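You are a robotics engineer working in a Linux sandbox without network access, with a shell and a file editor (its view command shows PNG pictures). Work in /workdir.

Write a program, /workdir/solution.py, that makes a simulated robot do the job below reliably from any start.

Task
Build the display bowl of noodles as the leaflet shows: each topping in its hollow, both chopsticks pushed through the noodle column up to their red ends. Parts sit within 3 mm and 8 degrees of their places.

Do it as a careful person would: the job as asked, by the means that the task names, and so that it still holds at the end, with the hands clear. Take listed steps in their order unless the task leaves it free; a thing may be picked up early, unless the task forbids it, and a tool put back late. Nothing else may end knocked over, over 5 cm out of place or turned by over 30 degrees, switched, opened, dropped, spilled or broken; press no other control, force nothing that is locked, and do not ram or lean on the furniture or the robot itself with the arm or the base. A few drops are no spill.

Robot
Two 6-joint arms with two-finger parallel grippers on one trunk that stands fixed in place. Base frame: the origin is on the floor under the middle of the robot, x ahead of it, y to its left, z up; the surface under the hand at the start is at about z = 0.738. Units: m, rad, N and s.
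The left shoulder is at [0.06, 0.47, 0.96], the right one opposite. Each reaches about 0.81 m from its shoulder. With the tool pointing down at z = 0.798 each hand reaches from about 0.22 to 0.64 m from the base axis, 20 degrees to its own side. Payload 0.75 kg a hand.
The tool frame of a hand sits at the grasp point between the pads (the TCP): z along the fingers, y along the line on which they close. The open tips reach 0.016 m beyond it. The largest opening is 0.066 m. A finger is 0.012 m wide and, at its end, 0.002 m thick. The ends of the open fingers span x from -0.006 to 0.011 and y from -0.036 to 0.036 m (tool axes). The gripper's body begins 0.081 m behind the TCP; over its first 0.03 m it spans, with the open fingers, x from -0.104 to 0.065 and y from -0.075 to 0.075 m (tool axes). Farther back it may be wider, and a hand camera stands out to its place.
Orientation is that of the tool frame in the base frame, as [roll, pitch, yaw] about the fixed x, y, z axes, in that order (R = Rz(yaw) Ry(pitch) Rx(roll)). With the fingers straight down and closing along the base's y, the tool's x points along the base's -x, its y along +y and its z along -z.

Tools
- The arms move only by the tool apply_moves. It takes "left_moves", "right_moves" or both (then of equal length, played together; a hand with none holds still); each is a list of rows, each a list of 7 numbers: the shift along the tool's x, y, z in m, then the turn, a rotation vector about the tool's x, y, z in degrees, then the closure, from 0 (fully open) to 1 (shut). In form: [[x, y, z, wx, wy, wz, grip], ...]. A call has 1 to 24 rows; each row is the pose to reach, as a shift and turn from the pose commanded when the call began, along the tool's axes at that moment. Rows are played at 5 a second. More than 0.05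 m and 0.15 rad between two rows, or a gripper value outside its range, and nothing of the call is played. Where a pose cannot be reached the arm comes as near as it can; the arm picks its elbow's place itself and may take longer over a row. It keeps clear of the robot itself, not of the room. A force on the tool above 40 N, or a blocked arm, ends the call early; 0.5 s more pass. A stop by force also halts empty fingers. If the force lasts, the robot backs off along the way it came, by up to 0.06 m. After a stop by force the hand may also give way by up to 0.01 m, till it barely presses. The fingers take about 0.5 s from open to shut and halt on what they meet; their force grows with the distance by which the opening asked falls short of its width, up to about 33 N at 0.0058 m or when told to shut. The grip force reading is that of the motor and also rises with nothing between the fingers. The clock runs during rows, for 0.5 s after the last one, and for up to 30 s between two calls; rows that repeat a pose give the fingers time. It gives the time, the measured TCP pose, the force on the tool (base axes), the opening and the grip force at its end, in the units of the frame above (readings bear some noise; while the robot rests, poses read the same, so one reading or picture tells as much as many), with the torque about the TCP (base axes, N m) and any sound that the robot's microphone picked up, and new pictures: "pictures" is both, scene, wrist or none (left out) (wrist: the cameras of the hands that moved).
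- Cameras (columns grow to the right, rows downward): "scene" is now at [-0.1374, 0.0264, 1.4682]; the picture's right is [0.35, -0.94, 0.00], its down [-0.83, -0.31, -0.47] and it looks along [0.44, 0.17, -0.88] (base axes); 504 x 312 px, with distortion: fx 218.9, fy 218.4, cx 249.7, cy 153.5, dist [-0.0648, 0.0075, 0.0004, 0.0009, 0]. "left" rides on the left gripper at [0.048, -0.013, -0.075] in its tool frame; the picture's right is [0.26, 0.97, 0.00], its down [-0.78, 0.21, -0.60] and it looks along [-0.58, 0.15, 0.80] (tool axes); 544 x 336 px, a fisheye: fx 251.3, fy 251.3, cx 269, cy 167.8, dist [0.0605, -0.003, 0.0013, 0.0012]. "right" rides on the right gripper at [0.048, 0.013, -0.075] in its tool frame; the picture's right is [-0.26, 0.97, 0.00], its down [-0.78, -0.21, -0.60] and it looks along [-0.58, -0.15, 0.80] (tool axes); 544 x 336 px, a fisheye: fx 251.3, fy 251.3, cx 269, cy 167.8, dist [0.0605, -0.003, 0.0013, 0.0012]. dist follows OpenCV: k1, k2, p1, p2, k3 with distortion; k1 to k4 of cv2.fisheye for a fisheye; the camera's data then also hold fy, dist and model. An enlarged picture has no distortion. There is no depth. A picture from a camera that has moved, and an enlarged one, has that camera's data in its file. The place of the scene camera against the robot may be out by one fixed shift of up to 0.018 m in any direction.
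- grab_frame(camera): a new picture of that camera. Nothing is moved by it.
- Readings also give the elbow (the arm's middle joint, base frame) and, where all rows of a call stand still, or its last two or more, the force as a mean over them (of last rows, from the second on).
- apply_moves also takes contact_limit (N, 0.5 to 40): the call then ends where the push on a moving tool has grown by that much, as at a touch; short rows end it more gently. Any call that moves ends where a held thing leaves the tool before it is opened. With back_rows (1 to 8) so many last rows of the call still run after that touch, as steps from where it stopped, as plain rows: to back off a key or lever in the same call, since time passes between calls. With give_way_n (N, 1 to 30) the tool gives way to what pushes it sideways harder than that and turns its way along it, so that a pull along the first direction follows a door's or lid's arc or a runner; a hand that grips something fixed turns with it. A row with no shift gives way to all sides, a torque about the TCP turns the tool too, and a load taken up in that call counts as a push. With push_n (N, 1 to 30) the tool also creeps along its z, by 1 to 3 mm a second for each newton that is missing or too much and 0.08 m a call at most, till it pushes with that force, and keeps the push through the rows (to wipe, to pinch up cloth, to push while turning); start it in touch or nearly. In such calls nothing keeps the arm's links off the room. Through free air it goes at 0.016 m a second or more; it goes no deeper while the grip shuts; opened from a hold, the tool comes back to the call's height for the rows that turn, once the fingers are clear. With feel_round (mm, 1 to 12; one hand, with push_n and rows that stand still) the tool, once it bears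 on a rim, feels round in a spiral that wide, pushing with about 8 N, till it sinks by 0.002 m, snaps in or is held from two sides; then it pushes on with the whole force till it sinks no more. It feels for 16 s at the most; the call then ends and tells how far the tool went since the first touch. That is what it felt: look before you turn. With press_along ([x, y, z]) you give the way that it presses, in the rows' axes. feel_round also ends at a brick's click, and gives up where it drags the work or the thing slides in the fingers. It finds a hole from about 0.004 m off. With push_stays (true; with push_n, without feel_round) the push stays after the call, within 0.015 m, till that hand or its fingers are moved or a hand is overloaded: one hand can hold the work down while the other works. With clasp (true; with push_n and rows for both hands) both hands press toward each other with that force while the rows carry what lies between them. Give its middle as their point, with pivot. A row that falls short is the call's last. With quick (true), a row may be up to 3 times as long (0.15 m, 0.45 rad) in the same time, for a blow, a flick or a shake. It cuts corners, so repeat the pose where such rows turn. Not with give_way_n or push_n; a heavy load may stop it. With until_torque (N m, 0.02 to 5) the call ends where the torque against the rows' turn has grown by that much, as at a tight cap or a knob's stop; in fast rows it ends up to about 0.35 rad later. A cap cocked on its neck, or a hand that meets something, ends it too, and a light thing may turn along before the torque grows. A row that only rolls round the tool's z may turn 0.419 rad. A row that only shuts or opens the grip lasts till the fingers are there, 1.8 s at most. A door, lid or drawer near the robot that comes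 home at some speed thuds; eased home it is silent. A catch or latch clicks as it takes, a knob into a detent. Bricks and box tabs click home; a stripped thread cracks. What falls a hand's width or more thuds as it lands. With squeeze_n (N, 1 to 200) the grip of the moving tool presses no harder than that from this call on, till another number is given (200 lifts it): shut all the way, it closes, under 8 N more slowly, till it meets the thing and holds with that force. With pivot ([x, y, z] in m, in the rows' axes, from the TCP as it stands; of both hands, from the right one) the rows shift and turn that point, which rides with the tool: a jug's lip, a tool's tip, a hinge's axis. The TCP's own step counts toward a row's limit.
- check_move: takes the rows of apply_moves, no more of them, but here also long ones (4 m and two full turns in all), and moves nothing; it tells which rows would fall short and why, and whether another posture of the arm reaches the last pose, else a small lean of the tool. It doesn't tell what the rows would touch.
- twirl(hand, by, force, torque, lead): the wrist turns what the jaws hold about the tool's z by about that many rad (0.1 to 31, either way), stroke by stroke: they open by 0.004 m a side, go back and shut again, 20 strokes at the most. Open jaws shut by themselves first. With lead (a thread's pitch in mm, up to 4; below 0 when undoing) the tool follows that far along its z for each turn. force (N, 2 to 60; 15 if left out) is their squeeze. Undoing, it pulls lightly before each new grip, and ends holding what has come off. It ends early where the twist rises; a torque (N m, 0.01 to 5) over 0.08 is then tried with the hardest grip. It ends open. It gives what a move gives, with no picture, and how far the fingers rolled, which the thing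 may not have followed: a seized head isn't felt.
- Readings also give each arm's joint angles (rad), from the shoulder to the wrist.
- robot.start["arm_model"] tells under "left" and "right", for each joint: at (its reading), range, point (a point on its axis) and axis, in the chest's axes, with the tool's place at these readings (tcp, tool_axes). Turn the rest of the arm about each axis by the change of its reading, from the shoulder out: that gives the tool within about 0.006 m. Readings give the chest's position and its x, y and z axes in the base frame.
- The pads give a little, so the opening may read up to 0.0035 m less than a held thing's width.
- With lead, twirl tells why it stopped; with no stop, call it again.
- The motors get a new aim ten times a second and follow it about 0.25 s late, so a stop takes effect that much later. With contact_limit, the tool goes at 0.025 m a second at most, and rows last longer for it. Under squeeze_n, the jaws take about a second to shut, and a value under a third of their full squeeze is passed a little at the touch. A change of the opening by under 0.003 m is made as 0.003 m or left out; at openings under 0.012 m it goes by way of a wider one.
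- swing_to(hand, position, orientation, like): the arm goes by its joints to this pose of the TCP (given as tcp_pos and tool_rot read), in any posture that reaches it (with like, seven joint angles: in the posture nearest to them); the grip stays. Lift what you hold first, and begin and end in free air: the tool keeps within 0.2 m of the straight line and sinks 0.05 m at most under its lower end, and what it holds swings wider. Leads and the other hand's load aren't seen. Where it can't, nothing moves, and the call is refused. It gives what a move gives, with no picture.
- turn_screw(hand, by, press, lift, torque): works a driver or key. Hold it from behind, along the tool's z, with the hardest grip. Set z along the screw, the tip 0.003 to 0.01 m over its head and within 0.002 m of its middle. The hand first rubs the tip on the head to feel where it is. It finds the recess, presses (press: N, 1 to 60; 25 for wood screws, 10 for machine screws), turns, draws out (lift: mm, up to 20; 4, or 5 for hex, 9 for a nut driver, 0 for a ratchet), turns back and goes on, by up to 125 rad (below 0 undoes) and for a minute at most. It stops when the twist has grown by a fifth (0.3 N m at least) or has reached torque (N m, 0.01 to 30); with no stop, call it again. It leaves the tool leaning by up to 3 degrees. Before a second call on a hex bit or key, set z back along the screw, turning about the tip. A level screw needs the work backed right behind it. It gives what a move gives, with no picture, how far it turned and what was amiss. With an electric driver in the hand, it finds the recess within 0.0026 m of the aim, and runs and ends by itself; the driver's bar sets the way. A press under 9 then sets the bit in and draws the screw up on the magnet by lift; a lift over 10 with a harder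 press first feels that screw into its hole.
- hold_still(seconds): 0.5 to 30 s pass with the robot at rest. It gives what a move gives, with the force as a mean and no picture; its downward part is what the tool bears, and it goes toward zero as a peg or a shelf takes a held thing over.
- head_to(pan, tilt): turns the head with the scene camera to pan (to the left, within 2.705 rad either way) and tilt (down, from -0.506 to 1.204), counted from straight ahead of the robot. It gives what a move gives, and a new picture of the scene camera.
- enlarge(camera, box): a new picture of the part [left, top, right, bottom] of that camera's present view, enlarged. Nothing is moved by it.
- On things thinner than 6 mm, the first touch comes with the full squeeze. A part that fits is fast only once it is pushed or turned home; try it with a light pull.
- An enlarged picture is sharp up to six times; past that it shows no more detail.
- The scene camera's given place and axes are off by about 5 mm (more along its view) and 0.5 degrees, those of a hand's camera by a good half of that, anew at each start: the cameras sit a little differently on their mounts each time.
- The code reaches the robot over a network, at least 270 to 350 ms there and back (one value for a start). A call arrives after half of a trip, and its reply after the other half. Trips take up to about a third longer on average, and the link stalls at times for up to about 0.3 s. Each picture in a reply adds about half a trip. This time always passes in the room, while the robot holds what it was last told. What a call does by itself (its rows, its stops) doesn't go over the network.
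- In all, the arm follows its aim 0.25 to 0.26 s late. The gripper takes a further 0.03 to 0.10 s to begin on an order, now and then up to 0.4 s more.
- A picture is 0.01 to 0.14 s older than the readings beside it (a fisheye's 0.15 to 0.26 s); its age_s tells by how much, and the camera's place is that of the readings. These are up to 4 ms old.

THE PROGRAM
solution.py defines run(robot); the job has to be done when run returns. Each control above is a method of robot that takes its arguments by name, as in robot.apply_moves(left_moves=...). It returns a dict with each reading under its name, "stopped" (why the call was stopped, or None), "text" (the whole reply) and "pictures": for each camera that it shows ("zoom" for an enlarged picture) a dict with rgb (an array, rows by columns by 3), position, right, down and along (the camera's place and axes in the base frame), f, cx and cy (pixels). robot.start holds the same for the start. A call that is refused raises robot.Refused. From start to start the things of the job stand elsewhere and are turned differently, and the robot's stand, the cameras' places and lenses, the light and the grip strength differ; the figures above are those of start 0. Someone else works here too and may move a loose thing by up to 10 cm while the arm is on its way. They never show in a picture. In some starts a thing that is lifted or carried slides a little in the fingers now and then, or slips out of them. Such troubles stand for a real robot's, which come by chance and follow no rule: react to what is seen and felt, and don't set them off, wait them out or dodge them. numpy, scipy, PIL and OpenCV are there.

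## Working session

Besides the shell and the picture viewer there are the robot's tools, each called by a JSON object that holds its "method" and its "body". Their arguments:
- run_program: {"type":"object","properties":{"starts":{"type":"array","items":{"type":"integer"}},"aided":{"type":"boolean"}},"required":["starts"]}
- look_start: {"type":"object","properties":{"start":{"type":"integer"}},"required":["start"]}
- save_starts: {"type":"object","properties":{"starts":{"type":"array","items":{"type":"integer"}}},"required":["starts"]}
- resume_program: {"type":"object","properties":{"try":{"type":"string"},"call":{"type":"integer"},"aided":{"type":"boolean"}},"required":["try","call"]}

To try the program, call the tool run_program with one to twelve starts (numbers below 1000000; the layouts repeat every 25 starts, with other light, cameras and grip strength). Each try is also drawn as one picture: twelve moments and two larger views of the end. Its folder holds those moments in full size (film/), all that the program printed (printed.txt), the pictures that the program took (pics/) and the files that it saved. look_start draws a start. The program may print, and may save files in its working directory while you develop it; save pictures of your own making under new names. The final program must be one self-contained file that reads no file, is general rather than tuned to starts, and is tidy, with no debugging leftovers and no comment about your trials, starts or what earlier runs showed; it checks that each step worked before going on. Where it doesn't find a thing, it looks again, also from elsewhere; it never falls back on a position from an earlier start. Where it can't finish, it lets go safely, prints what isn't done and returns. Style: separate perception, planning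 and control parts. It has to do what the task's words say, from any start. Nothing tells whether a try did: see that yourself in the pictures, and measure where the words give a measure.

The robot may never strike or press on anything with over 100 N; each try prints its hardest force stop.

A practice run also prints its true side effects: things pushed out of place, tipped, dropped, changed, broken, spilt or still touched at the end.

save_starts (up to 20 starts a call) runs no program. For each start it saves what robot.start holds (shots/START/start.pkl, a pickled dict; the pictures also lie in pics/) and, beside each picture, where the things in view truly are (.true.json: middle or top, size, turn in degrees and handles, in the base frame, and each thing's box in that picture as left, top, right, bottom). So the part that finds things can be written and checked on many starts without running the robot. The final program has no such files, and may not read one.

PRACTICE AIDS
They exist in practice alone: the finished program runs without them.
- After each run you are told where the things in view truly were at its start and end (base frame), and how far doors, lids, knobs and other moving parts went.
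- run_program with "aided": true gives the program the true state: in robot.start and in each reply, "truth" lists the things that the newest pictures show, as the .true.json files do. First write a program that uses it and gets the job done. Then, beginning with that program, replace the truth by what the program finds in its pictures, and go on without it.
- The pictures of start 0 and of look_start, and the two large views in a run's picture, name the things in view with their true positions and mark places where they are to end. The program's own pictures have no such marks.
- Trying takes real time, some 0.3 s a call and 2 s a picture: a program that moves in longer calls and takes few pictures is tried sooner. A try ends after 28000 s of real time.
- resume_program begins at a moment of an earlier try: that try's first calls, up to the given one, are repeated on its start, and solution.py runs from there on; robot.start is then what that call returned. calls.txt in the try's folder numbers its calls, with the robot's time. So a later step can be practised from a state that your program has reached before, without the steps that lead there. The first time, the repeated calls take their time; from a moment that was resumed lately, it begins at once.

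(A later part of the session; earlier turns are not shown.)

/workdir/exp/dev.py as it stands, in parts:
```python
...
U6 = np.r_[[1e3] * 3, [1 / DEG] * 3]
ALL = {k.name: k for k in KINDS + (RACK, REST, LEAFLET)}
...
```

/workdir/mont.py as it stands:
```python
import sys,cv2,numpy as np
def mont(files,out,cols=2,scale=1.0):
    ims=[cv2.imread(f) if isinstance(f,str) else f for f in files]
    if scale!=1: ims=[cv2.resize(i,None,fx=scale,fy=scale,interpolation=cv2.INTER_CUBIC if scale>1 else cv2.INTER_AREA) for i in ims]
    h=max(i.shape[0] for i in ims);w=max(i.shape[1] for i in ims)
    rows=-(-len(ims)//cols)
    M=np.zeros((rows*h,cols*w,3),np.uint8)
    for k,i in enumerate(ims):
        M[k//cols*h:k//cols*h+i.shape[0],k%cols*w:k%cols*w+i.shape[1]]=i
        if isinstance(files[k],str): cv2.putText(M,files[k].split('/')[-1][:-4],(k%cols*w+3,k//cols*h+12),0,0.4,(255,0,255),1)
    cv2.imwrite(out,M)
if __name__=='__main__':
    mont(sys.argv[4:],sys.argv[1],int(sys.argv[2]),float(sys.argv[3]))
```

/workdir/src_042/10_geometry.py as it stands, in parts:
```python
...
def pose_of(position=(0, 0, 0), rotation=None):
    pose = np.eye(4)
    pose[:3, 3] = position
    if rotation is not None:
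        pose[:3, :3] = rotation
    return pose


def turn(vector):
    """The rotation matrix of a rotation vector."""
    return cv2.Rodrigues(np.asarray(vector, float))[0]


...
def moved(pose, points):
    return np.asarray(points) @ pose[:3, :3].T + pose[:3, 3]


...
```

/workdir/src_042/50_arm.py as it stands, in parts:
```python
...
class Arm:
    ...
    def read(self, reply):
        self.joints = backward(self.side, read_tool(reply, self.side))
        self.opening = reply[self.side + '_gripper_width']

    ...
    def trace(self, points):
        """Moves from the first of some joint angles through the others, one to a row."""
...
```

```bash
cd /workdir && cat exp/dev.py; cat exp/devlib.py; grep -n -i "askew\|seated" runs/042_start74/trace.txt | tail -12; sed -n 150,245p src/20_kit.py
```

```text
import pickle, time, traceback, os
np.set_printoptions(precision=2, suppress=True, linewidth=170)
U6 = np.r_[[1e3] * 3, [1 / DEG] * 3]
ALL = {k.name: k for k in KINDS + (RACK, REST, LEAFLET)}


class Rec:
    def __init__(s, robot):
        s.r = robot; s.start = robot.start; s.Refused = robot.Refused; s.log = []; s.real = {}; s.n = 0; s.t = 0; s.truth = robot.start.get('truth', [])
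    def __getattr__(s, n):
        def f(**k):
            s.n += 1; t0 = time.time(); r = getattr(s.r, n)(**k); e = s.real.setdefault(n + k.get('camera', ''), [0, 0]); e[0] += 1; e[1] += time.time() - t0; s.t = r.get('time', s.t)
            if r.get('truth'): s.truth = r['truth']
            s.log.append((s.n, n, k, {a: b for a, b in r.items() if a not in ('pictures',)})); return r
        return f
    def save(s): pickle.dump(s.log, open('log.pkl', 'wb'))


class Pk(pickle.Pickler):
    def persistent_id(s, o):
        if isinstance(o, Kind): return ('kind', o.name)
        if isinstance(o, Seat): return ('seat', SEATS.index(o))
        if isinstance(o, Rec): return ('robot', 0)
        if isinstance(o, type) and o.__module__ == Kind.__module__: return ('class', o.__name__)


def dump(o, path):
    with open(path, 'wb') as f: Pk(f).dump(o)


def undump(path, robot=None):
    class Un(pickle.Unpickler):
        def persistent_load(s, p): return {'kind': lambda: ALL[p[1]], 'seat': lambda: SEATS[p[1]], 'robot': lambda: robot, 'class': lambda: globals()[p[1]]}[p[0]]()
    return Un(open(path, 'rb')).load()
Scene.__setstate__ = lambda s, d: s.__dict__.update({**dict(cleared=[], doubtful=[], cramped=[], lost={}), **{k: v for k, v in d.items() if k not in ('mistaken', 'bowl_way')}})


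REC = [None]
def snap(job, *more):
    dump((REC[0].n, job, more), f'snap{REC[0].n}.pkl')


def drawn(view, items, name):
    im = np.ascontiguousarray(view.rgb[..., ::-1]).clip(0, 255).astype(np.uint8)
    for shape, pose in items:
        for p in view.project(moved(pose, shown_points(view, shape, pose, 200 if shape is not BOWL else 600)[0])):
            cv2.circle(im, (int(round(p[0])), int(round(p[1]))), 1, (255, 255, 0), -1)
    cv2.imwrite(f'v{REC[0].n:04d}_{name}.jpg', im)


def spy(cls, name, after):
    old = getattr(cls, name)
    def new(self, *a, **k):
        r = old(self, *a, **k); after(r, self, *a, **k); return r
    setattr(cls, name, new)


def _light(view):
    v = View.__new__(View); v.__dict__.update(view.__dict__); v._smooth = {}; v._edges = {}; return v


def say(*a): print(f'[{REC[0].n}]', *a)
def keep(name, *o): dump(o, f'd{REC[0].n:04d}_{name}.pkl')
def r1(v): return '(' + ' '.join(f'{x:.1f}' for x in v) + ')'
def _standing(r, eye, view, thing, scene, reach):
    say(f'  standing {thing.kind.name} {r.support:.2f}', r1(step_between(thing.pose, r.pose) * U6)); drawn(view, [(thing.kind.shape, r.pose)], 'stand')
    keep('stand', _light(view), thing, scene, reach)
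def _held(r, eye, views, kind, pose, reach, hidden=None):
    say(f'  held {r.support:.2f}', r1(step_between(pose, r.pose) * U6))
    for k, view in enumerate(views): drawn(view, [(kind.shape, r.pose)], f'held{k}')
    keep('held', [_light(v) for v in views], kind, pose, reach, eye.arm.tool)
def _bowl(r, eye, view, noodles, scene, reach, held=(), level=False):
    say('  bowl', r and (r.support, r1(step_between(scene.bowl, r.pose) * U6)))
    if not r or r.support < 20: drawn(view, [(BOWL, r.pose if r else scene.bowl)], 'bowl'); keep('bowl', _light(view), scene, reach, held)
_fs, _fa = find_seated, find_askew
def find_seated(views, seat, home, hidden):
    r = _fs(views, seat, home, hidden); say(f'  seated {seat.kind.name} {r.support:.2f}', r1(step_between(home, r.pose) * U6))
    for k, view in enumerate(views): drawn(view, [(seat.kind.shape, r.pose)], f'seated{k}')
    keep('seated', [_light(v) for v in views], seat, home); return r
def find_askew(views, thing, hidden):
    r = _fa(views, thing, hidden); say(f'  askew {r.support:.2f}', r1(step_between(thing.pose, r.pose) * U6)); return r
spy(HandEye, 'find_lying', _standing); spy(HandEye, 'find_held', _held); spy(HandEye, 'find_bowl', _bowl)
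spy(HandEye, 'find_fingers', lambda r, eye: say('  fingers', r, eye.arm.model.mount[:3, 3] * 1e3))
spy(Head, 'find_bowl', lambda r, h, sc, *a: say('  head bowl', sc.bowl[:2, 3] * 1e3, round(yaw_of(sc.bowl) / DEG, 1)))
spy(Hands, 'pick', lambda r, h, t: say('  picked', t.thing.kind.name, f'w {h.arm.opening * 1e3:.1f} cost {t.cost:.1f} pitch {np.arcsin(t.hold.tool[2, 0]) / DEG:.0f} bank {np.arcsin(t.bank[2, 1]) / DEG:.0f}', t.seat and SEATS.index(t.seat)))
spy(Hands, 'enter', lambda r, h, seat, mouth, k: say('  enter', k, r, r1(step_between(mouth, h.part) * U6), h.arm.reply[h.side + '_force']))
def _hole(r, h, s):
    home, column = r; m = inverse(column @ s.mouth) @ h.part; d = s.depth_of(inverse(column) @ h.part); p = np.array([-s.depth + max(d - .018, 0), 0, 0])
    say(f'  HOLE depth {d * 1e3:.1f} off', r1(moved(m, p)[1:] * 1e3), 'angles', r1(turn_vector(m) / DEG), 'lag', r1(step_between(h.arm.model.tool(h.arm.wish) @ h.held.pose, h.part) * U6))
spy(Hands, 'look_at_hole', _hole)
def _watch(r, h, s):
    say('  column', r1(h.scene.bowl[:2, 3] * 1e3), r1(step_between(h.scene.bowl @ SOCKET.home, r[1]) * U6), h.arm.reply[h.side + '_force'])
    drawn(r[0], [(COLUMN.shape, r[1])] + ([(CHOPSTICK.shape, h.part)] if h.held else []), 'column'); keep('column', _light(r[0]), h.scene, h.held and h.part)
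spy(Hands, 'watch_column', _watch)
_ft = find_threaded
def find_threaded(view, scene, home):
    r = _ft(view, scene, home); say(f'  threaded {r.support:.2f}', r1(step_between(home, r.pose) * U6)); drawn(view, [(CHOPSTICK.shape, r.pose)], 'threaded'); return r
spy(Arm, 'read', lambda r, arm, reply: setattr(arm, 'reply', {k: v for k, v in reply.items() if k != 'pictures'}))
spy(Arm, 'play', lambda r, arm, *a, **k: r and say('  CUT', r))
_update = update_scene
def update_scene(scene, chart, **k):
    keep('chart', _light(chart.view), scene); _update(scene, chart, **k); say('  missing', [k.name for k in TONES if scene.missing(k)], len(scene.unseen), rss())
    drawn(chart.view, [(t.kind.shape, t.pose) for t in scene.loose], 'chart')
_ff = find_fallen
def find_fallen(views, suspect, scene):
    t0 = time.process_time(); r = _ff(views, suspect, scene); t = Thing(suspect.kind, r.pose)
    say(f'  fallen {r.support:.2f} tilt {tilt_of(r.pose) / DEG:.0f} lean {length(lean_of(r.pose)) / DEG:.0f}', r1(t.middle * 1e3), 'low', round((t.corners[:, 2].min() - scene.table) * 1e3, 1), f'views {len(views)} cpu {time.process_time() - t0:.0f}')
    for k, view in enumerate(views): drawn(view, [(suspect.kind.shape, r.pose)], f'fallen{k}')
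    keep('fallen', [_light(v) for v in views], suspect, scene); return r
spy(Spotter, 'suspect', lambda r, s, k: say(f'  suspect {k.name} {r[0]:.2f}', r[1] and r1(r[1].middle * 1e3)))


def before(cls, name, first):
    old = getattr(cls, name)
    def new(self, *a, **k):
        first(self, *a, **k); return old(self, *a, **k)
    setattr(cls, name, new)


def _move(job, t, seats):
    say('MOVE', t.thing.kind.name, t.side, r1(t.thing.pose[:2, 3] * 1e3), [SEATS.index(s) for s in seats], f't={REC[0].t}', rss()); snap(job, t, seats)
before(Job, 'move', _move)
before(Job, 'take_stock', lambda job: snap(job))
before(Hands, 'examine', lambda h, t: say('EXAMINE', t.kind.name, r1(t.middle * 1e3), rss()))
before(Hands, 'put_down', lambda h, g: say('  put down', r1(g[:3, 3] * 1e3), f'tilt {tilt_of(g) / DEG:.0f}'))
before(Hands, 'inspect', lambda h, t: say('INSPECT', t))
before(Hands, 'drag', lambda h, s: say('DRAG', s.side, s.poses[-1][:2, 3] * 1e3, round(yaw_of(s.poses[-1]) / DEG, 1)))
before(Hands, 'let_go', lambda h: say('  let go', r1((inverse(h.scene.bowl) @ h.part)[:3, 3] * 1e3), h.arm.reply[h.side + '_force']))


final_run = run
def run(robot):
    import sys, contextlib
    REC[0] = r = Rec(robot); t0 = time.time()
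    with open('trace.txt', 'w', 1) as f, contextlib.redirect_stdout(f):
        try: experiment(r)
        except Exception: traceback.print_exc(-3, file=f, chain=False)
        finally: r.save(); print('real', {k: (v[0], round(v[1])) for k, v in r.real.items()}, 'cpu', round(time.process_time()), 'rss', rss())
    print(''.join([l[:110].rstrip() + '; ' for l in open('trace.txt') if l.startswith(('Looking', 'Stopped', 'Traceback', 'Not done', 'Done'))][-6:]), f'calls {r.n} t {r.t} real {time.time() - t0:.0f}')
spy(Hands, 'feel_edge', lambda r, h, m: say('  edge', r1((r - m)[:3, 3] * 1e3)))
spy(Hands, 'has_room', lambda r, h, pose: say('  room', r, round(Relief(h.scene.solids(), h.scene.table, pose[:3, 3], 0.28, 4 * MM, 2 * MM).lift(h.carrying(pose), hand_points(h.side, round(h.arm.opening / MM))) * 1e3)))
exec(open('/workdir/exp/lib.py').read())
_s=open('/workdir/exp/dev.py').read(); exec(_s[:_s.index('def spy(')])

def r1(v): return '(' + ' '.join(f'{x:.1f}' for x in v) + ')'
713:[1056]   seated pork slice 0.82 (0.3 -0.1 -0.1 0.0 -0.0 0.0)
714:[1056]   seated pork slice 0.84 (0.1 -0.0 0.0 0.0 -0.0 0.0)
715:[1056]   seated pork slice 0.83 (0.1 -0.1 -0.0 -0.0 0.0 0.1)
716:[1056]   seated sweetcorn 0.67 (0.9 0.5 0.1 -0.0 0.0 0.0)
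717:[1056]   seated spring onion 0.70 (0.5 0.4 0.1 -0.0 0.0 0.2)
718:[1056]   seated mushroom 0.60 (0.5 -0.7 -0.2 -0.0 -0.0 -0.2)
719:[1056]   seated seaweed sheet 0.90 (0.6 -0.4 -0.0 -0.2 -0.7 0.5)
720:[1056]   seated seaweed sheet 0.90 (-0.3 0.7 -0.1 0.5 0.3 -0.3)
721:[1056]   seated noodle column 0.57 (0.1 -1.0 -0.0 -0.6 -0.0 0.3)
722:[1056]   seated butter cube 0.45 (0.3 0.8 -0.1 0.0 0.0 0.8)
725:[1063]   seated butter cube 0.80 (-0.2 0.9 0.3 0.0 0.0 -0.1)
726:[1063]   askew 0.80 (-0.1 1.2 0.4 1.1 -0.1 -0.2)
    """A place for a part in the bowl, or in the part that is its host.

    The mouth is the part's pose as it enters, and the way is where it comes from.
    The bowl's origin is the middle of the noodles' surface.
    """
    kind: Kind
    mouth: np.ndarray
    depth: float
    play: float
    host: object = None
    way: np.ndarray = field(default_factory=UP.copy)

    def at(self, depth):
        return self.mouth @ pose_of(-depth * self.way)

    def depth_of(self, pose):
        return -(inverse(self.mouth) @ pose)[:3, 3] @ self.way

    @property
    def home(self):
        return self.at(self.depth)

    def turn_of(self, pose):
        """The nearest of the equal turns in which a part fills the seat, from its pose about its home."""
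        return flat_pose(0, 0, 0, yaw_of(pose) - wrap(yaw_of(pose), 2 * np.pi / self.kind.turns))

    @property
    def rocking(self):
        """How far the part can lean in its place."""
        return 0.6 * DEG if self.kind in TOPPINGS else 2.4 * self.play * MM / self.depth

    @property
    def lead(self):
        """The point of the part that enters first."""
        return self.way * (self.kind.shape.corners @ self.way).min()

    def holds(self, pose):
        """Whether a part at a pose about its home is all the way in."""
        return length(pose[:2, 3]) < (self.play + 2) * MM and pose[2, 3] < 1.4 * MM

    @property
    def outline(self):
        return moved(self.mouth, at_height(grown(self.kind.outline, self.play), 0) * MM)[:, :2] / MM


def leaning(kind, tilt):
    """The pose of a part that is tilted by a rotation vector and still stands on the floor."""
    return pose_of(-UP * (kind.shape.corners @ turn(tilt)[2]).min(), turn(tilt))


def lying(kind, tilt):
    """The same with the part's middle over the origin."""
    pose = leaning(kind, tilt)
    return shifted(pose, -moved(pose, kind.shape.middle) * [1, 1, 0])


def turned_in_place(kind, pose, vector):
    """A part's pose after a turn about its middle, in its own axes."""
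    return pose @ pose_of(kind.shape.middle, turn(vector)) @ pose_of(-kind.shape.middle)


def hollow(kind, x, y, yaw, depth=5.0, play=0.5):
    return Seat(kind, flat_pose(x * MM, y * MM, 0, yaw * DEG), depth * MM, play)


HOLLOWS = [
    hollow(FISH, -26.15, -28.27, 6.2, play=0.6), hollow(FISH, 20.0, -30.3, 6.2, play=0.6),
    hollow(BAMBOO, -22.1, 58.2, 90), hollow(BAMBOO, 8.0, 58.2, 90),
    hollow(EGG, 49.45, -70.97, 124.9), hollow(EGG, 80.55, -31.15, 159.1),
    hollow(PORK, -87.15, 5.96, 176.0, play=0.93), hollow(PORK, -67.0, -56.22, -140.0, play=0.93),
    hollow(PORK, -9.35, -86.94, -96.1, play=0.93),
    hollow(CORN, 85.55, 25.91, 16.85, play=0.84), hollow(ONION, 52.3, 62.3, 50),
    hollow(MUSHROOM, -65.4, 61.02, 5.3, play=0.7),
    hollow(SEAWEED, 27.6, 96.6, -16.1, depth=19.3), hollow(SEAWEED, -27.6, 96.6, 16.1, depth=19.3),
    hollow(COLUMN, -0.05, 7.9, 0, depth=19.3, play=0.65)]
CORN_HOLLOW, SOCKET = (next(each for each in HOLLOWS if each.kind is kind) for kind in (CORN, COLUMN))
SEATS = HOLLOWS + [Seat(BUTTER, pose_of(UP * CORN.height), 5 * MM, 0.8, CORN_HOLLOW)] + [
    Seat(CHOPSTICK, pose_of(np.array([93, 0, z]) * MM), 75 * MM, 0.5, SOCKET, heading(0.0)) for z in HOLE_HEIGHTS]
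BOWL = Shape([], [loop(each.outline, 0) for each in HOLLOWS])
RIM = Shape([], [loop(ring(radius, 48), z) for radius, z in ((135, 13.7), (120, 0))])
BOWL_PROFILE = np.array([(66, 0), (98, 20), (120, 46), (131, 71.3)])


def bowl_solids():
    """The bowl up to the noodles' surface, and its rim in pieces."""
    foot, top = -SURFACE_HEIGHT / MM, RIM_HEIGHT / MM
    solids = [Hull(np.vstack([at_height(ring(radius, 32), foot + z) for radius, z in BOWL_PROFILE]) * MM)]
    wall = [ring(radius, 24) for radius in (121, 132, 128, 136)]
    for k in range(24):
        solids.append(Hull(np.vstack([at_height(each[[k - 1, k]], z) for each, z in zip(wall, (0, 0, top, top))]) * MM))
    return solids


BOWL_SOLIDS = bowl_solids()

STEPS = ((FISH, BAMBOO), (EGG, PORK), (CORN, ONION, MUSHROOM), (BUTTER,), (SEAWEED,), (COLUMN,), (CHOPSTICK,))
```

```bash
cd /workdir && grep -n "def step_between" -A6 src/10_geometry.py && grep -n "def stepped" -A6 src/10_geometry.py; cat > exp/t_a1.py <<'E'
exec(open('/workdir/exp/devlib.py').read())
import glob,re
for f in sorted(glob.glob('/workdir/runs/0[234]*/trace.txt')):
    L=open(f).read().split('\n')
    for i,l in enumerate(L):
        m=re.match(r'\[(\d+)\]\s+askew ([\d.]+) \((.*)\)',l)
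        if not m: continue
        s=re.match(r'\[(\d+)\]\s+seated (.*) ([\d.]+) \((.*)\)',L[i-1])
        if not s: continue
        a,b=float(s[3]),float(m[2])
        if b>a+0.045 or a<0.5:
            k=ALL[s[2]]; v=np.array(list(map(float,m[3].split())))/U6
            P=pose_of(v[:3],turn(v[3:])); z=moved(P,k.shape.corners)[:,2]*1e3
            print(f.split('/')[3],m[1],s[2],a,b,m[3],'low %.1f top %.1f'%(z.min(),z.max()-k.height*1e3), '|',L[i+1][:70])
E
python3 exp/t_a1.py
```

```text
84:def step_between(start, end):
85-    """The step from one pose to another, along the first one's axes."""
86-    change = inverse(start) @ end
87-    return np.r_[change[:3, 3], turn_vector(change)]
88-
89-
90-def apart(first, second, radius):
027_start4 461 seaweed sheet 0.72 0.78 -0.7 0.1 -0.8 -1.0 0.2 -0.4 low -0.9 top -0.7 | [465]   head bowl [359.72  25.12] -79.7
027_start7 165 bamboo shoot 0.64 0.73 0.1 -0.7 -1.5 1.7 0.9 0.3 low -2.0 top -1.0 | [165] MOVE fish cake left (416.6 262.5) [1] t=349.5
029_start31 266 fish cake 0.62 0.7 -1.1 2.6 0.8 12.2 4.2 -2.2 low -2.2 top 3.5 | Looking again: the fish cake does not sit in its hollow.
029_start32 176 bamboo shoot 0.7 0.76 0.5 0.4 -1.8 -2.7 -3.4 1.0 low -3.2 top -0.5 | Looking again: the bamboo shoot does not sit in its hollow.
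029_start34 194 bamboo shoot 0.62 0.71 -0.6 1.6 -0.7 7.0 1.0 -0.2 low -1.8 top 0.2 | Looking again: the bamboo shoot does not sit in its hollow.
029_start35 345 bamboo shoot 0.68 0.73 0.6 0.1 -0.4 -1.4 -0.9 0.4 low -0.8 top 0.0 | [345] MOVE egg half left (451.4 226.5) [5] t=796.8
029_start35 708 butter cube 0.88 0.93 -0.9 1.2 1.0 1.4 4.2 -0.1 low 0.4 top 1.6 | Looking again: the butter cube does not sit in its hollow.
029_start35 743 butter cube 0.87 0.93 -1.3 1.1 0.8 0.7 3.0 0.2 low 0.4 top 1.2 | [747]   head bowl [366.    33.66] -79.5
030_start43 154 bamboo shoot 0.73 0.78 -0.4 -0.3 -2.0 2.8 2.7 0.7 low -3.2 top -0.9 | [154] MOVE bamboo shoot right (311.5 -314.2) [3] t=313.1 [290, 224]
030_start43 176 bamboo shoot 0.75 0.8 -0.7 0.6 -0.8 4.2 1.4 -0.3 low -1.7 top 0.0 | [176] MOVE fish cake left (419.5 284.7) [0] t=358.6 [290, 176]
035_start52 124 bamboo shoot 0.67 0.72 -0.8 -1.0 -0.9 -3.5 3.2 -0.4 low -2.3 top 0.4 | [124] MOVE fish cake left (377.7 376.0) [0] t=261.1 [316, 244]
035_start52 426 bamboo shoot 0.72 0.77 1.3 0.1 -1.0 -1.5 -3.6 0.2 low -2.3 top 0.3 | [426]   seated bamboo shoot 0.53 (0.2 0.6 0.3 -0.0 -0.0 1.6)
035_start53 482 bamboo shoot 0.78 0.83 0.5 -0.3 -0.7 -0.4 -1.2 -1.0 low -1.1 top -0.3 | [482]   seated bamboo shoot 0.51 (-0.4 0.8 -0.0 -0.0 -0.0 1.2)
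035_start59 158 bamboo shoot 0.69 0.75 -0.7 0.5 -0.7 4.2 2.1 0.8 low -1.8 top 0.4 | [158] MOVE bamboo shoot right (705.6 -203.2) [3] t=362.9 [360, 217]
035_start59 449 butter cube 0.59 0.81 -3.0 0.7 3.0 2.0 22.6 -0.9 low 0.3 top 4.5 | Looking again: the butter cube does not sit in its hollow.
035_start59 527 seaweed sheet 0.59 0.68 6.0 4.4 -0.4 4.1 -6.4 3.8 low -2.7 top 1.3 | Looking again: the seaweed sheet does not sit in its hollow.
040_start69 705 bamboo shoot 0.68 0.76 1.3 0.5 -1.4 0.1 -3.1 -0.1 low -2.4 top -0.4 | [705]   seated egg half 0.85 (0.0 0.2 0.2 0.0 0.0 -0.9)
042_start46 437 bamboo shoot 0.64 0.7 -0.8 -2.2 -0.5 -12.0 1.5 -0.1 low -2.2 top 0.8 | [437]   seated bamboo shoot 0.52 (0.2 -0.9 0.1 -0.0 -0.0 -0.8)
042_start49 615 bamboo shoot 0.77 0.82 -0.6 -0.2 -0.1 1.2 2.0 -0.0 low -0.9 top 0.7 | [615]   seated egg half 0.84 (0.3 0.1 0.1 0.0 -0.0 -0.8)
042_start74 738 bamboo shoot 0.59 0.7 -0.4 3.8 -0.6 19.0 -0.4 0.3 low -2.7 top 0.6 | Looking again: the bamboo shoot does not sit in its hollow.
042_start74 757 bamboo shoot 0.76 0.81 0.3 -0.2 -0.2 -0.5 1.4 0.6 low -0.7 top 0.3 | [757]   seated egg half 0.88 (0.1 0.0 0.1 -0.0 -0.0 -0.8)
042_start74 806 bamboo shoot 0.75 0.81 0.3 0.1 -0.3 1.0 1.1 0.7 low -0.8 top 0.2 | [806]   seated egg half 0.88 (0.1 0.0 0.0 -0.0 -0.0 -0.8)
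042_start74 864 bamboo shoot 0.76 0.82 0.4 -0.2 -0.2 -0.5 1.1 0.5 low -0.6 top 0.2 | [864]   seated egg half 0.88 (0.1 0.0 0.0 -0.0 -0.0 -0.8)
042_start74 1014 bamboo shoot 0.72 0.81 0.3 -0.1 -0.2 -0.2 1.4 0.6 low -0.7 top 0.3 | [1014]   seated egg half 0.88 (0.1 0.0 0.1 -0.0 -0.0 -0.8)
042_start74 1035 bamboo shoot 0.74 0.8 0.4 -0.9 -0.5 -3.3 0.7 0.6 low -1.1 top 0.0 | [1035]   seated egg half 0.88 (0.1 0.0 0.0 -0.0 -0.0 -0.8)
042_start74 1056 bamboo shoot 0.73 0.8 0.2 -0.3 -0.5 -0.6 1.5 0.5 low -1.0 top 0.0 | [1056]   seated egg half 0.88 (0.1 0.0 0.1 -0.0 -0.0 -0.7)
042_start89 401 bamboo shoot 0.74 0.81 0.4 -0.8 -0.6 -2.1 -0.7 0.5 low -1.0 top -0.2 | [401]   seated bamboo shoot 0.52 (0.0 1.0 0.0 -0.0 -0.0 0.4)
```

```bash
cd /workdir && grep -n -A22 "^\[266\]   askew" runs/029_start31/trace.txt | cut -c1-150; grep -B12 "^\[266\]   askew" runs/029_start31/trace.txt | cut -c1-150; echo ------; grep -B12 -A30 "^\[527\]   askew" runs/035_start59/trace.txt | cut -c1-150; ls runs/029_start31/v0266* runs/035_start59/v0527*
```

```text
94:[266]   askew 0.70 (-1.1 2.6 0.8 12.2 4.2 -2.2)
95-Looking again: the fish cake does not sit in its hollow.
96-[271]   head bowl [386.48  22.86] -81.2
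97-[278]   missing [] 1657
98-[278] MOVE fish cake right (361.0 0.9) [1] t=695.6
99-[282]   standing fish cake 0.86 (2.5 -0.3 -1.8 5.6 -9.3 -135.5)
100-[289]   picked fish cake w 28.4 cost 0.8 pitch 10 bank 0 1
101-[291]   held 0.89 (1.6 0.5 0.9 2.8 -6.4 1.0) sd (0.2 0.1 0.3 0.6 0.5 1.3)
102-[291]   bowl (102, '(0.2 1.1 -0.1 -0.1 -0.1 0.1)')
103-[293]   enter 0 True (-0.2 0.2 -4.8 -0.3 0.3 0.2) [-1.2, -0.5, 4.2]
104-[293]   let go (20.3 -29.1 -4.8) [-1.2, -0.5, 4.2]
105-[297]   bowl (144, '(0.4 0.9 -0.3 -0.0 -0.1 0.1)')
106-[299]   bowl (125, '(0.2 1.2 0.2 0.0 -0.2 0.1)')
107-[299]   seated fish cake 0.94 (-0.3 -0.2 -0.4 0.0 0.0 2.3)
108-[299]   askew 0.94 (-0.5 -0.4 -0.6 -0.3 0.6 3.8)
109-[299] MOVE bamboo shoot left (358.0 255.4) [2] t=741.0
110-[304]   standing bamboo shoot 0.76 (-0.5 0.5 -0.0 -0.4 -0.1 0.2)
111-[308]   picked bamboo shoot w 13.9 cost 0.0 pitch -0 bank 0 2
112-[309]   DROPPED row 3 (373.1 233.6 857.4)
113-Looking again: injected: the held thing left the tool.
114-[315]   head bowl [386.46  22.61] -81.1
115-[322]   missing [] 1667
116-[322] EXAMINE bamboo shoot (356.4 254.7 750.3)
[247]   picked fish cake w 28.4 cost 7.5 pitch 40 bank 0 1
[250]   held 0.66 (0.3 -0.6 -3.8 2.3 4.3 -0.3) sd (0.1 0.1 0.4 0.8 0.6 1.0)
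[250]   bowl (109, '(-0.5 0.9 -0.4 -0.1 0.2 0.0)')
[252]   enter 0 False (2.6 -1.0 -2.8 -0.1 -0.6 0.0) [-1.8, 3.4, 7.9]
[254]   held 0.66 (0.4 -0.5 0.2 -1.2 -1.7 0.1) sd (0.2 0.1 0.4 0.9 0.7 1.1)
[254]   bowl (120, '(-0.0 0.7 -0.4 -0.1 0.0 0.3)')
[257]   edge (0.0 0.3 0.9)
[260]   enter 1 True (1.4 -1.0 -4.3 -0.2 -0.5 -0.0) [-6.8, 8.4, 6.0]
[260]   let go (21.7 -29.6 -3.6) [-6.8, 8.4, 6.0]
[264]   bowl (114, '(0.2 0.5 -0.3 -0.0 0.1 0.3)')
[266]   bowl (113, '(0.5 0.0 0.0 -0.3 -0.1 0.3)')
[266]   seated fish cake 0.62 (-0.1 0.6 -0.2 -0.1 0.2 2.1)
[266]   askew 0.70 (-1.1 2.6 0.8 12.2 4.2 -2.2)
------
[507]   seated seaweed sheet 0.86 (0.4 0.1 -0.0 -1.3 -0.5 -0.0)
[507]   askew 0.86 (0.2 0.1 -0.1 -1.2 -0.4 0.0)
[507] MOVE seaweed sheet left (486.8 292.4) [13] t=1028.3 [360, 213]
[510]   standing seaweed sheet 0.95 (-1.2 -0.4 0.3 -0.0 0.2 0.3)
[514]   picked seaweed sheet w 2.8 cost 0.0 pitch -0 bank 0 13
[516]   held 0.86 (1.4 -0.1 -0.7 -0.3 -0.3 -0.1)
[516]   bowl (92, '(-0.5 0.1 -0.5 0.0 -0.1 -0.1)')
[520]   enter 0 True (-0.9 0.4 -5.5 -0.8 0.4 -0.0) [16.9, -18.0, -1.0]
[521]   let go (-27.2 96.9 -19.4) [5.0, -6.2, 10.3]
[525]   bowl (75, '(-0.7 -0.1 -0.6 0.0 -0.0 0.2)')
[527]   bowl (71, '(-0.0 0.2 -0.0 -0.0 -0.0 0.3)')
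[527]   seated seaweed sheet 0.59 (-0.7 0.1 -0.0 0.1 0.1 -2.3)
[527]   askew 0.68 (6.0 4.4 -0.4 4.1 -6.4 3.8)
Looking again: the seaweed sheet does not sit in its hollow.
[532]   head bowl [359.92  24.54] -81.9
[540]   missing [] 1075 [360, 251]
[540] MOVE seaweed sheet left (445.2 69.2) [13] t=1075.5 [360, 214]
[544]   standing seaweed sheet 0.82 (-3.0 -2.5 1.5 -2.8 3.8 -3.5)
[552]   picked seaweed sheet w 2.8 cost 0.1 pitch -0 bank 0 13
[555]   held 0.86 (0.1 -0.1 -2.9 0.0 -0.2 -0.1)
[555]   bowl (97, '(-0.1 0.4 0.7 0.1 -0.2 0.3)')
[557]   enter 0 False (2.3 -1.1 -1.0 0.1 -0.8 0.1) [14.4, -15.6, 2.3]
[559]   held 0.87 (0.0 0.0 -0.2 0.0 -0.1 -0.1)
[559]   bowl (80, '(-0.6 -0.3 -1.3 0.1 -0.0 0.2)')
[562]   edge (0.3 -0.3 1.2)
[566]   enter 1 False (5.2 -3.1 -0.1 0.0 -1.0 -0.5) [-13.0, 15.0, 4.2]
[568]   held 0.88 (-0.4 -0.1 -0.4 0.0 0.4 0.1)
[568]   bowl (74, '(-0.4 -0.1 -0.2 0.1 -0.1 0.3)')
[571]   edge (0.0 -0.0 0.1)
[576]   enter 2 True (-0.6 -0.5 -9.2 -0.0 0.4 -0.2) [16.7, -17.0, -2.4]
[577]   let go (-29.0 95.7 -20.5) [-1.7, 2.1, 8.3]
[581]   bowl (89, '(-0.4 -0.0 -0.6 0.1 0.0 0.4)')
[583]   bowl (60, '(-0.1 0.1 -0.1 -0.0 0.1 0.4)')
[583]   seated seaweed sheet 0.92 (-0.9 -0.6 -0.2 -3.4 0.2 -0.2)
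[583]   askew 0.90 (-1.0 -0.7 -0.6 -3.5 0.4 -0.1)
[586]   head bowl [359.76  24.82] -81.5
[586]   seated fish cake 0.86 (0.4 -0.3 -0.0 -0.0 0.0 -0.2)
[586]   seated fish cake 0.85 (-0.1 -0.5 0.0 0.0 -0.0 0.1)
[586]   seated bamboo shoot 0.43 (0.2 0.8 0.0 0.0 -0.0 0.6)
[590]   bowl (163, '(-0.3 0.6 -0.5 0.1 0.0 0.0)')
[592]   bowl (163, '(0.3 0.3 -0.6 0.0 0.1 0.1)')
[592]   seated bamboo shoot 0.81 (-0.4 -0.5 -0.1 0.0 -0.0 0.1)
[592]   askew 0.82 (-0.2 -0.7 -0.3 -0.9 -0.8 -0.0)
runs/029_start31/v0266_seated0.jpg
runs/029_start31/v0266_seated1.jpg
runs/035_start59/v0527_seated0.jpg
runs/035_start59/v0527_seated1.jpg
```

```bash
cd /workdir && awk '/^\[738\]   askew/{f=1} f' runs/042_start74/trace.txt | grep -v "seated\|  bowl (\|head bowl" | cut -c1-140 | head -90
```

```text
[738]   askew 0.70 (-0.4 3.8 -0.6 19.0 -0.4 0.3)
Looking again: the bamboo shoot does not sit in its hollow.
[750]   missing [] 905 [347, 254]
[757]   askew 0.81 (0.3 -0.2 -0.2 -0.5 1.4 0.6)
[764]   askew 0.81 (-0.1 1.1 0.4 0.5 -0.3 -0.2)
[767]   column (358.1 18.5) (-0.6 -0.0 0.1 -0.2 0.1 -0.1) [7.1, -3.3, 3.9]
[767]   threaded 0.84 (0.4 -0.3 -0.3 -0.1 1.5 0.4)
[768]   column (358.6 18.6) (-0.7 -0.1 0.1 -0.1 0.1 -0.1) [7.1, -3.3, 3.9]
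[768]   threaded 0.83 (0.4 -0.2 -0.2 0.0 1.5 0.4)
Looking again: the bamboo shoot cannot be taken as it lies.
[778]   missing [] 905 [347, 267]
[785]   askew 0.77 (0.3 -0.6 -0.4 -1.8 0.9 0.5)
[788]   column (358.8 18.6) (0.1 0.4 0.1 0.3 -0.3 -0.1) [7.8, 3.1, 3.5]
[788]   threaded 0.87 (0.0 -0.4 -0.4 -0.3 1.5 0.1)
[789]   column (358.5 18.6) (-0.7 -0.0 0.1 -0.1 0.1 -0.1) [7.8, 3.1, 3.5]
[789]   threaded 0.83 (0.4 -0.2 -0.2 0.0 1.5 0.4)
Looking again: the bamboo shoot cannot be taken as it lies.
[799]   missing [] 905 [347, 267]
[806]   askew 0.81 (0.3 0.1 -0.3 1.0 1.1 0.7)
[809]   column (358.8 18.6) (0.1 0.4 0.1 0.3 -0.3 -0.1) [7.8, 1.3, 3.7]
[809]   threaded 0.87 (0.0 -0.4 -0.4 -0.3 1.5 0.1)
[810]   column (358.5 18.6) (-0.7 -0.1 0.1 -0.1 0.1 -0.1) [7.8, 1.3, 3.7]
[810]   threaded 0.83 (0.4 -0.2 -0.2 0.0 1.5 0.4)
Looking again: the bamboo shoot cannot be taken as it lies.
[820]   missing [] 904 [347, 267]
[827]   askew 0.75 (0.4 -0.5 -0.4 -1.6 0.8 0.5)
[834]   askew 0.81 (-0.1 1.2 0.3 1.2 -0.3 -0.2)
[837]   column (358.8 18.6) (0.1 0.4 0.1 0.3 -0.3 -0.1) [7.0, -2.9, 3.9]
[837]   threaded 0.87 (0.0 -0.4 -0.4 -0.3 1.5 0.1)
[838]   column (358.5 18.6) (-0.7 -0.1 0.1 -0.1 0.1 -0.1) [7.0, -2.9, 3.9]
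[838]   threaded 0.83 (0.4 -0.2 -0.2 0.0 1.5 0.4)
[838] EXAMINE bamboo shoot (417.4 11.7 802.6) [347, 278]
[846]   fallen 0.75 tilt 1 lean 1 (416.2 14.5 806.5) low 69.0 views 3 cpu 32
Looking again: the bamboo shoot cannot be taken as it lies.
[857]   missing [] 905 [347, 268]
[864]   askew 0.82 (0.4 -0.2 -0.2 -0.5 1.1 0.5)
[867]   column (358.8 18.6) (0.1 0.4 0.1 0.3 -0.3 -0.1) [7.9, 1.9, 2.7]
[867]   threaded 0.87 (0.0 -0.4 -0.4 -0.3 1.5 0.1)
[868]   column (358.5 18.6) (-0.7 -0.0 0.1 -0.1 0.1 -0.1) [7.9, 1.9, 2.7]
[868]   threaded 0.83 (0.4 -0.2 -0.2 0.0 1.5 0.4)
[868] EXAMINE bamboo shoot (416.2 14.5 806.5) [347, 268]
[877]   fallen 0.45 tilt 115 lean 25 (408.2 7.8 827.5) low 87.9 views 3 cpu 30
[877]   suspect bamboo shoot 0.50 (254.5 -17.3 737.4)
[877] INSPECT [0.52 0.01 0.73]
[881]   missing ['bamboo shoot'] 722 [347, 302]
[881]   suspect bamboo shoot 0.50 (254.5 -17.3 737.4)
[881]   suspect bamboo shoot 0.00 None
[881] INSPECT [ 0.46 -0.1   0.73]
[885]   missing ['bamboo shoot'] 662 [378, 336]
[885]   suspect bamboo shoot 0.50 (254.5 -17.3 737.4)
[885]   suspect bamboo shoot 0.70 (384.2 -86.7 737.4)
[885] EXAMINE bamboo shoot (384.2 -86.7 737.4) [381, 316]
[891]   fallen 0.00 tilt 0 lean 0 (381.3 -73.7 748.3) low 10.9 views 3 cpu 33
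[891]   suspect bamboo shoot 0.50 (254.5 -17.3 737.4)
[891]   suspect bamboo shoot 0.60 (416.7 -73.2 737.4)
[891] EXAMINE bamboo shoot (416.7 -73.2 737.4) [381, 316]
[897]   fallen 0.00 tilt 50 lean 43 (390.5 -68.6 776.6) low 26.8 views 3 cpu 33
[897]   suspect bamboo shoot 0.50 (254.5 -17.3 737.4)
[897]   suspect bamboo shoot 0.54 (350.7 -96.0 737.4)
[897] EXAMINE bamboo shoot (350.7 -96.0 737.4) [381, 316]
[904]   fallen 0.00 tilt 90 lean 0 (340.6 -67.8 764.8) low 15.9 views 3 cpu 31
[904]   suspect bamboo shoot 0.50 (254.5 -17.3 737.4)
[904]   suspect bamboo shoot 0.28 (384.1 -102.4 737.4)
[904] INSPECT [0.42 0.15 0.73]
[908]   missing ['bamboo shoot'] 613 [381, 351]
[908]   suspect bamboo shoot 0.50 (254.5 -17.3 737.4)
[908]   suspect bamboo shoot 0.00 None
[908] EXAMINE bamboo shoot (254.5 -17.3 737.4) [385, 328]
[916]   fallen 0.00 tilt 124 lean 36 (267.8 8.7 761.7) low 11.8 views 3 cpu 33
[916]   suspect bamboo shoot 0.49 (399.1 -55.2 811.7)
[916]   suspect bamboo shoot 0.00 None
[916] EXAMINE bamboo shoot (399.1 -55.2 811.7) [385, 328]
[924]   fallen 0.43 tilt 89 lean 1 (387.9 -64.6 811.5) low 75.0 views 3 cpu 38
[924]   suspect bamboo shoot 0.47 (452.3 24.1 812.7)
[924]   suspect bamboo shoot 0.00 None
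[924] EXAMINE bamboo shoot (452.3 24.1 812.7) [385, 328]
[933]   fallen 0.42 tilt 90 lean 0 (448.6 14.1 830.6) low 81.7 views 3 cpu 35
[933]   suspect bamboo shoot 0.41 (322.6 18.6 824.2)
[933]   suspect bamboo shoot 0.00 None
[933] INSPECT [0.24 0.09 0.73]
[938]   missing ['bamboo shoot'] 559 [385, 351]
[938]   suspect bamboo shoot 0.41 (322.6 18.6 824.2)
[938]   suspect bamboo shoot 0.13 (233.3 218.8 748.9)
[938] INSPECT [ 0.24 -0.06  0.73]
[940]   missing ['bamboo shoot'] 482 [404, 362]
[940]   suspect bamboo shoot 0.41 (322.6 18.6 824.2)
[940]   suspect bamboo shoot 0.11 (301.7 -71.9 748.9)
[940] INSPECT [0.52 0.12 0.73]
[944]   missing ['bamboo shoot'] 431 [408, 374]
[944]   suspect bamboo shoot 0.41 (322.6 18.6 824.2)
```

```bash
cd /workdir && grep -n "def second_viewpoint" -A22 src/*.py && grep -n "def viewpoints_around" -A28 src/*.py && grep -n "holds(" src/*.py && python3 mont.py /tmp/m.png 2 0.9 runs/029_start31/v0266_seated*.jpg runs/035_start59/v0527_seated*.jpg
```

```text
src/40_room.py:95:def second_viewpoint(model, relief, tool, target):
src/40_room.py-96-    """A tool pose near a given one from which the hand's camera sees a target from another side."""
src/40_room.py-97-    way = unit((tool @ model.mount)[:3, 3] - target)
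src/40_room.py-98-    tools = np.array([pose_of(target, turn(22 * DEG * unit(np.cross(way, side)))) @ shifted(tool, way * back - target)
src/40_room.py-99-                      for side in at_height(ring(1, 12), 0) for back in (0, 20 * MM, 50 * MM)])
src/40_room.py-100-    eyes = (tools @ model.mount)[:, :3, 3] - target
src/40_room.py-101-    lifts = np.maximum(relief.lift(tools, np.vstack([hand_points(model.side, 50), fingertip_points(30)[::5]])), 0)
src/40_room.py-102-    costs = np.minimum(posture_costs(model, tools), 50) + 300 * lifts + 10 * length(eyes) - 3 * unit(eyes)[:, 2]
src/40_room.py-103-    return shifted(tools, UP * lifts[:, None])[costs.argmin()]
src/40_room.py-104-
src/40_room.py-105-
src/40_room.py-106-def varied_viewpoints(model, relief, target, count):
src/40_room.py-107-    """Viewpoints that differ as much as they can in each joint."""
src/40_room.py-108-    tools, costs = viewpoints(model, relief, target, 55 * MM)
src/40_room.py-109-    joints = model.joints(tools) * [2, 2, 2, 2, 2, 0.7]
src/40_room.py-110-    chosen = [0] if len(tools) else []
src/40_room.py-111-    while 0 < len(chosen) < min(count, len(tools)):
src/40_room.py-112-        chosen.append(np.argmax(length(joints[:, None] - joints[chosen]).min(1) - 0.4 * costs))
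src/40_room.py-113-    return tools[chosen]
src/40_room.py-114-
src/40_room.py-115-
src/40_room.py-116-def viewpoints_around(models, relief, target, count):
src/40_room.py-117-    """The hand that sees a target best, and its tool poses for views from different sides."""
src/40_room.py:116:def viewpoints_around(models, relief, target, count):
src/40_room.py-117-    """The hand that sees a target best, and its tool poses for views from different sides."""
src/40_room.py-118-    ranked = {side: viewpoints(model, relief, target, 60 * MM) for side, model in models.items()}
src/40_room.py-119-    side = min(ranked, key=lambda each: ranked[each][1].min(initial=np.inf))
src/40_room.py-120-    tools, costs = ranked[side]
src/40_room.py-121-    ways = unit((tools @ models[side].mount)[:, :3, 3] - target)
src/40_room.py-122-    chosen = [0] if len(tools) else []
src/40_room.py-123-    while 0 < len(chosen) < min(count, len(tools)):
src/40_room.py-124-        chosen.append(np.argmin(costs - 6 * np.minimum(length(ways[:, None] - ways[chosen]).min(1), 1)))
src/40_room.py-125-    return side, tools[chosen]
src/40_room.py-126-
src/40_room.py-127-
src/40_room.py-128-def likeliest_unseen(scene, kinds):
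src/40_room.py-129-    """How likely a part of some kinds is to lie at the likeliest patch of unseen spots, and its innermost spot."""
src/40_room.py-130-    spots = scene.unseen
src/40_room.py-131-    if not len(spots):
src/40_room.py-132-        return 0.0, None
src/40_room.py-133-    nearness = 1 - 0.7 * np.min([scene.remoteness(kind, spots) * (kind in scene.lost) for kind in kinds], 0)
src/40_room.py-134-    weights = np.where(inside_by(scene.top, spots) > 0, 1, 0.3) * nearness ** 3
src/40_room.py-135-    patch = max((length(spots - spot) < PATCH_RADIUS for spot in spots), key=lambda near: weights[near].sum())
src/40_room.py-136-    return 0.55 * nearness[patch].max(), spots[length(spots - spots[patch].mean(0)).argmin()]
src/20_kit.py:186:    def holds(self, pose):
src/42_transfers.py:73:def makeshift_holds(thing, least_purchase):
src/42_transfers.py:257:        holds = makeshift_holds(thing, 3.5 * MM if self.scene.cramped.count(thing) < 3 else 0)
src/55_hands.py:303:        if fit.support < 0.45 or not seat.holds(inverse(home) @ fit.pose):
```

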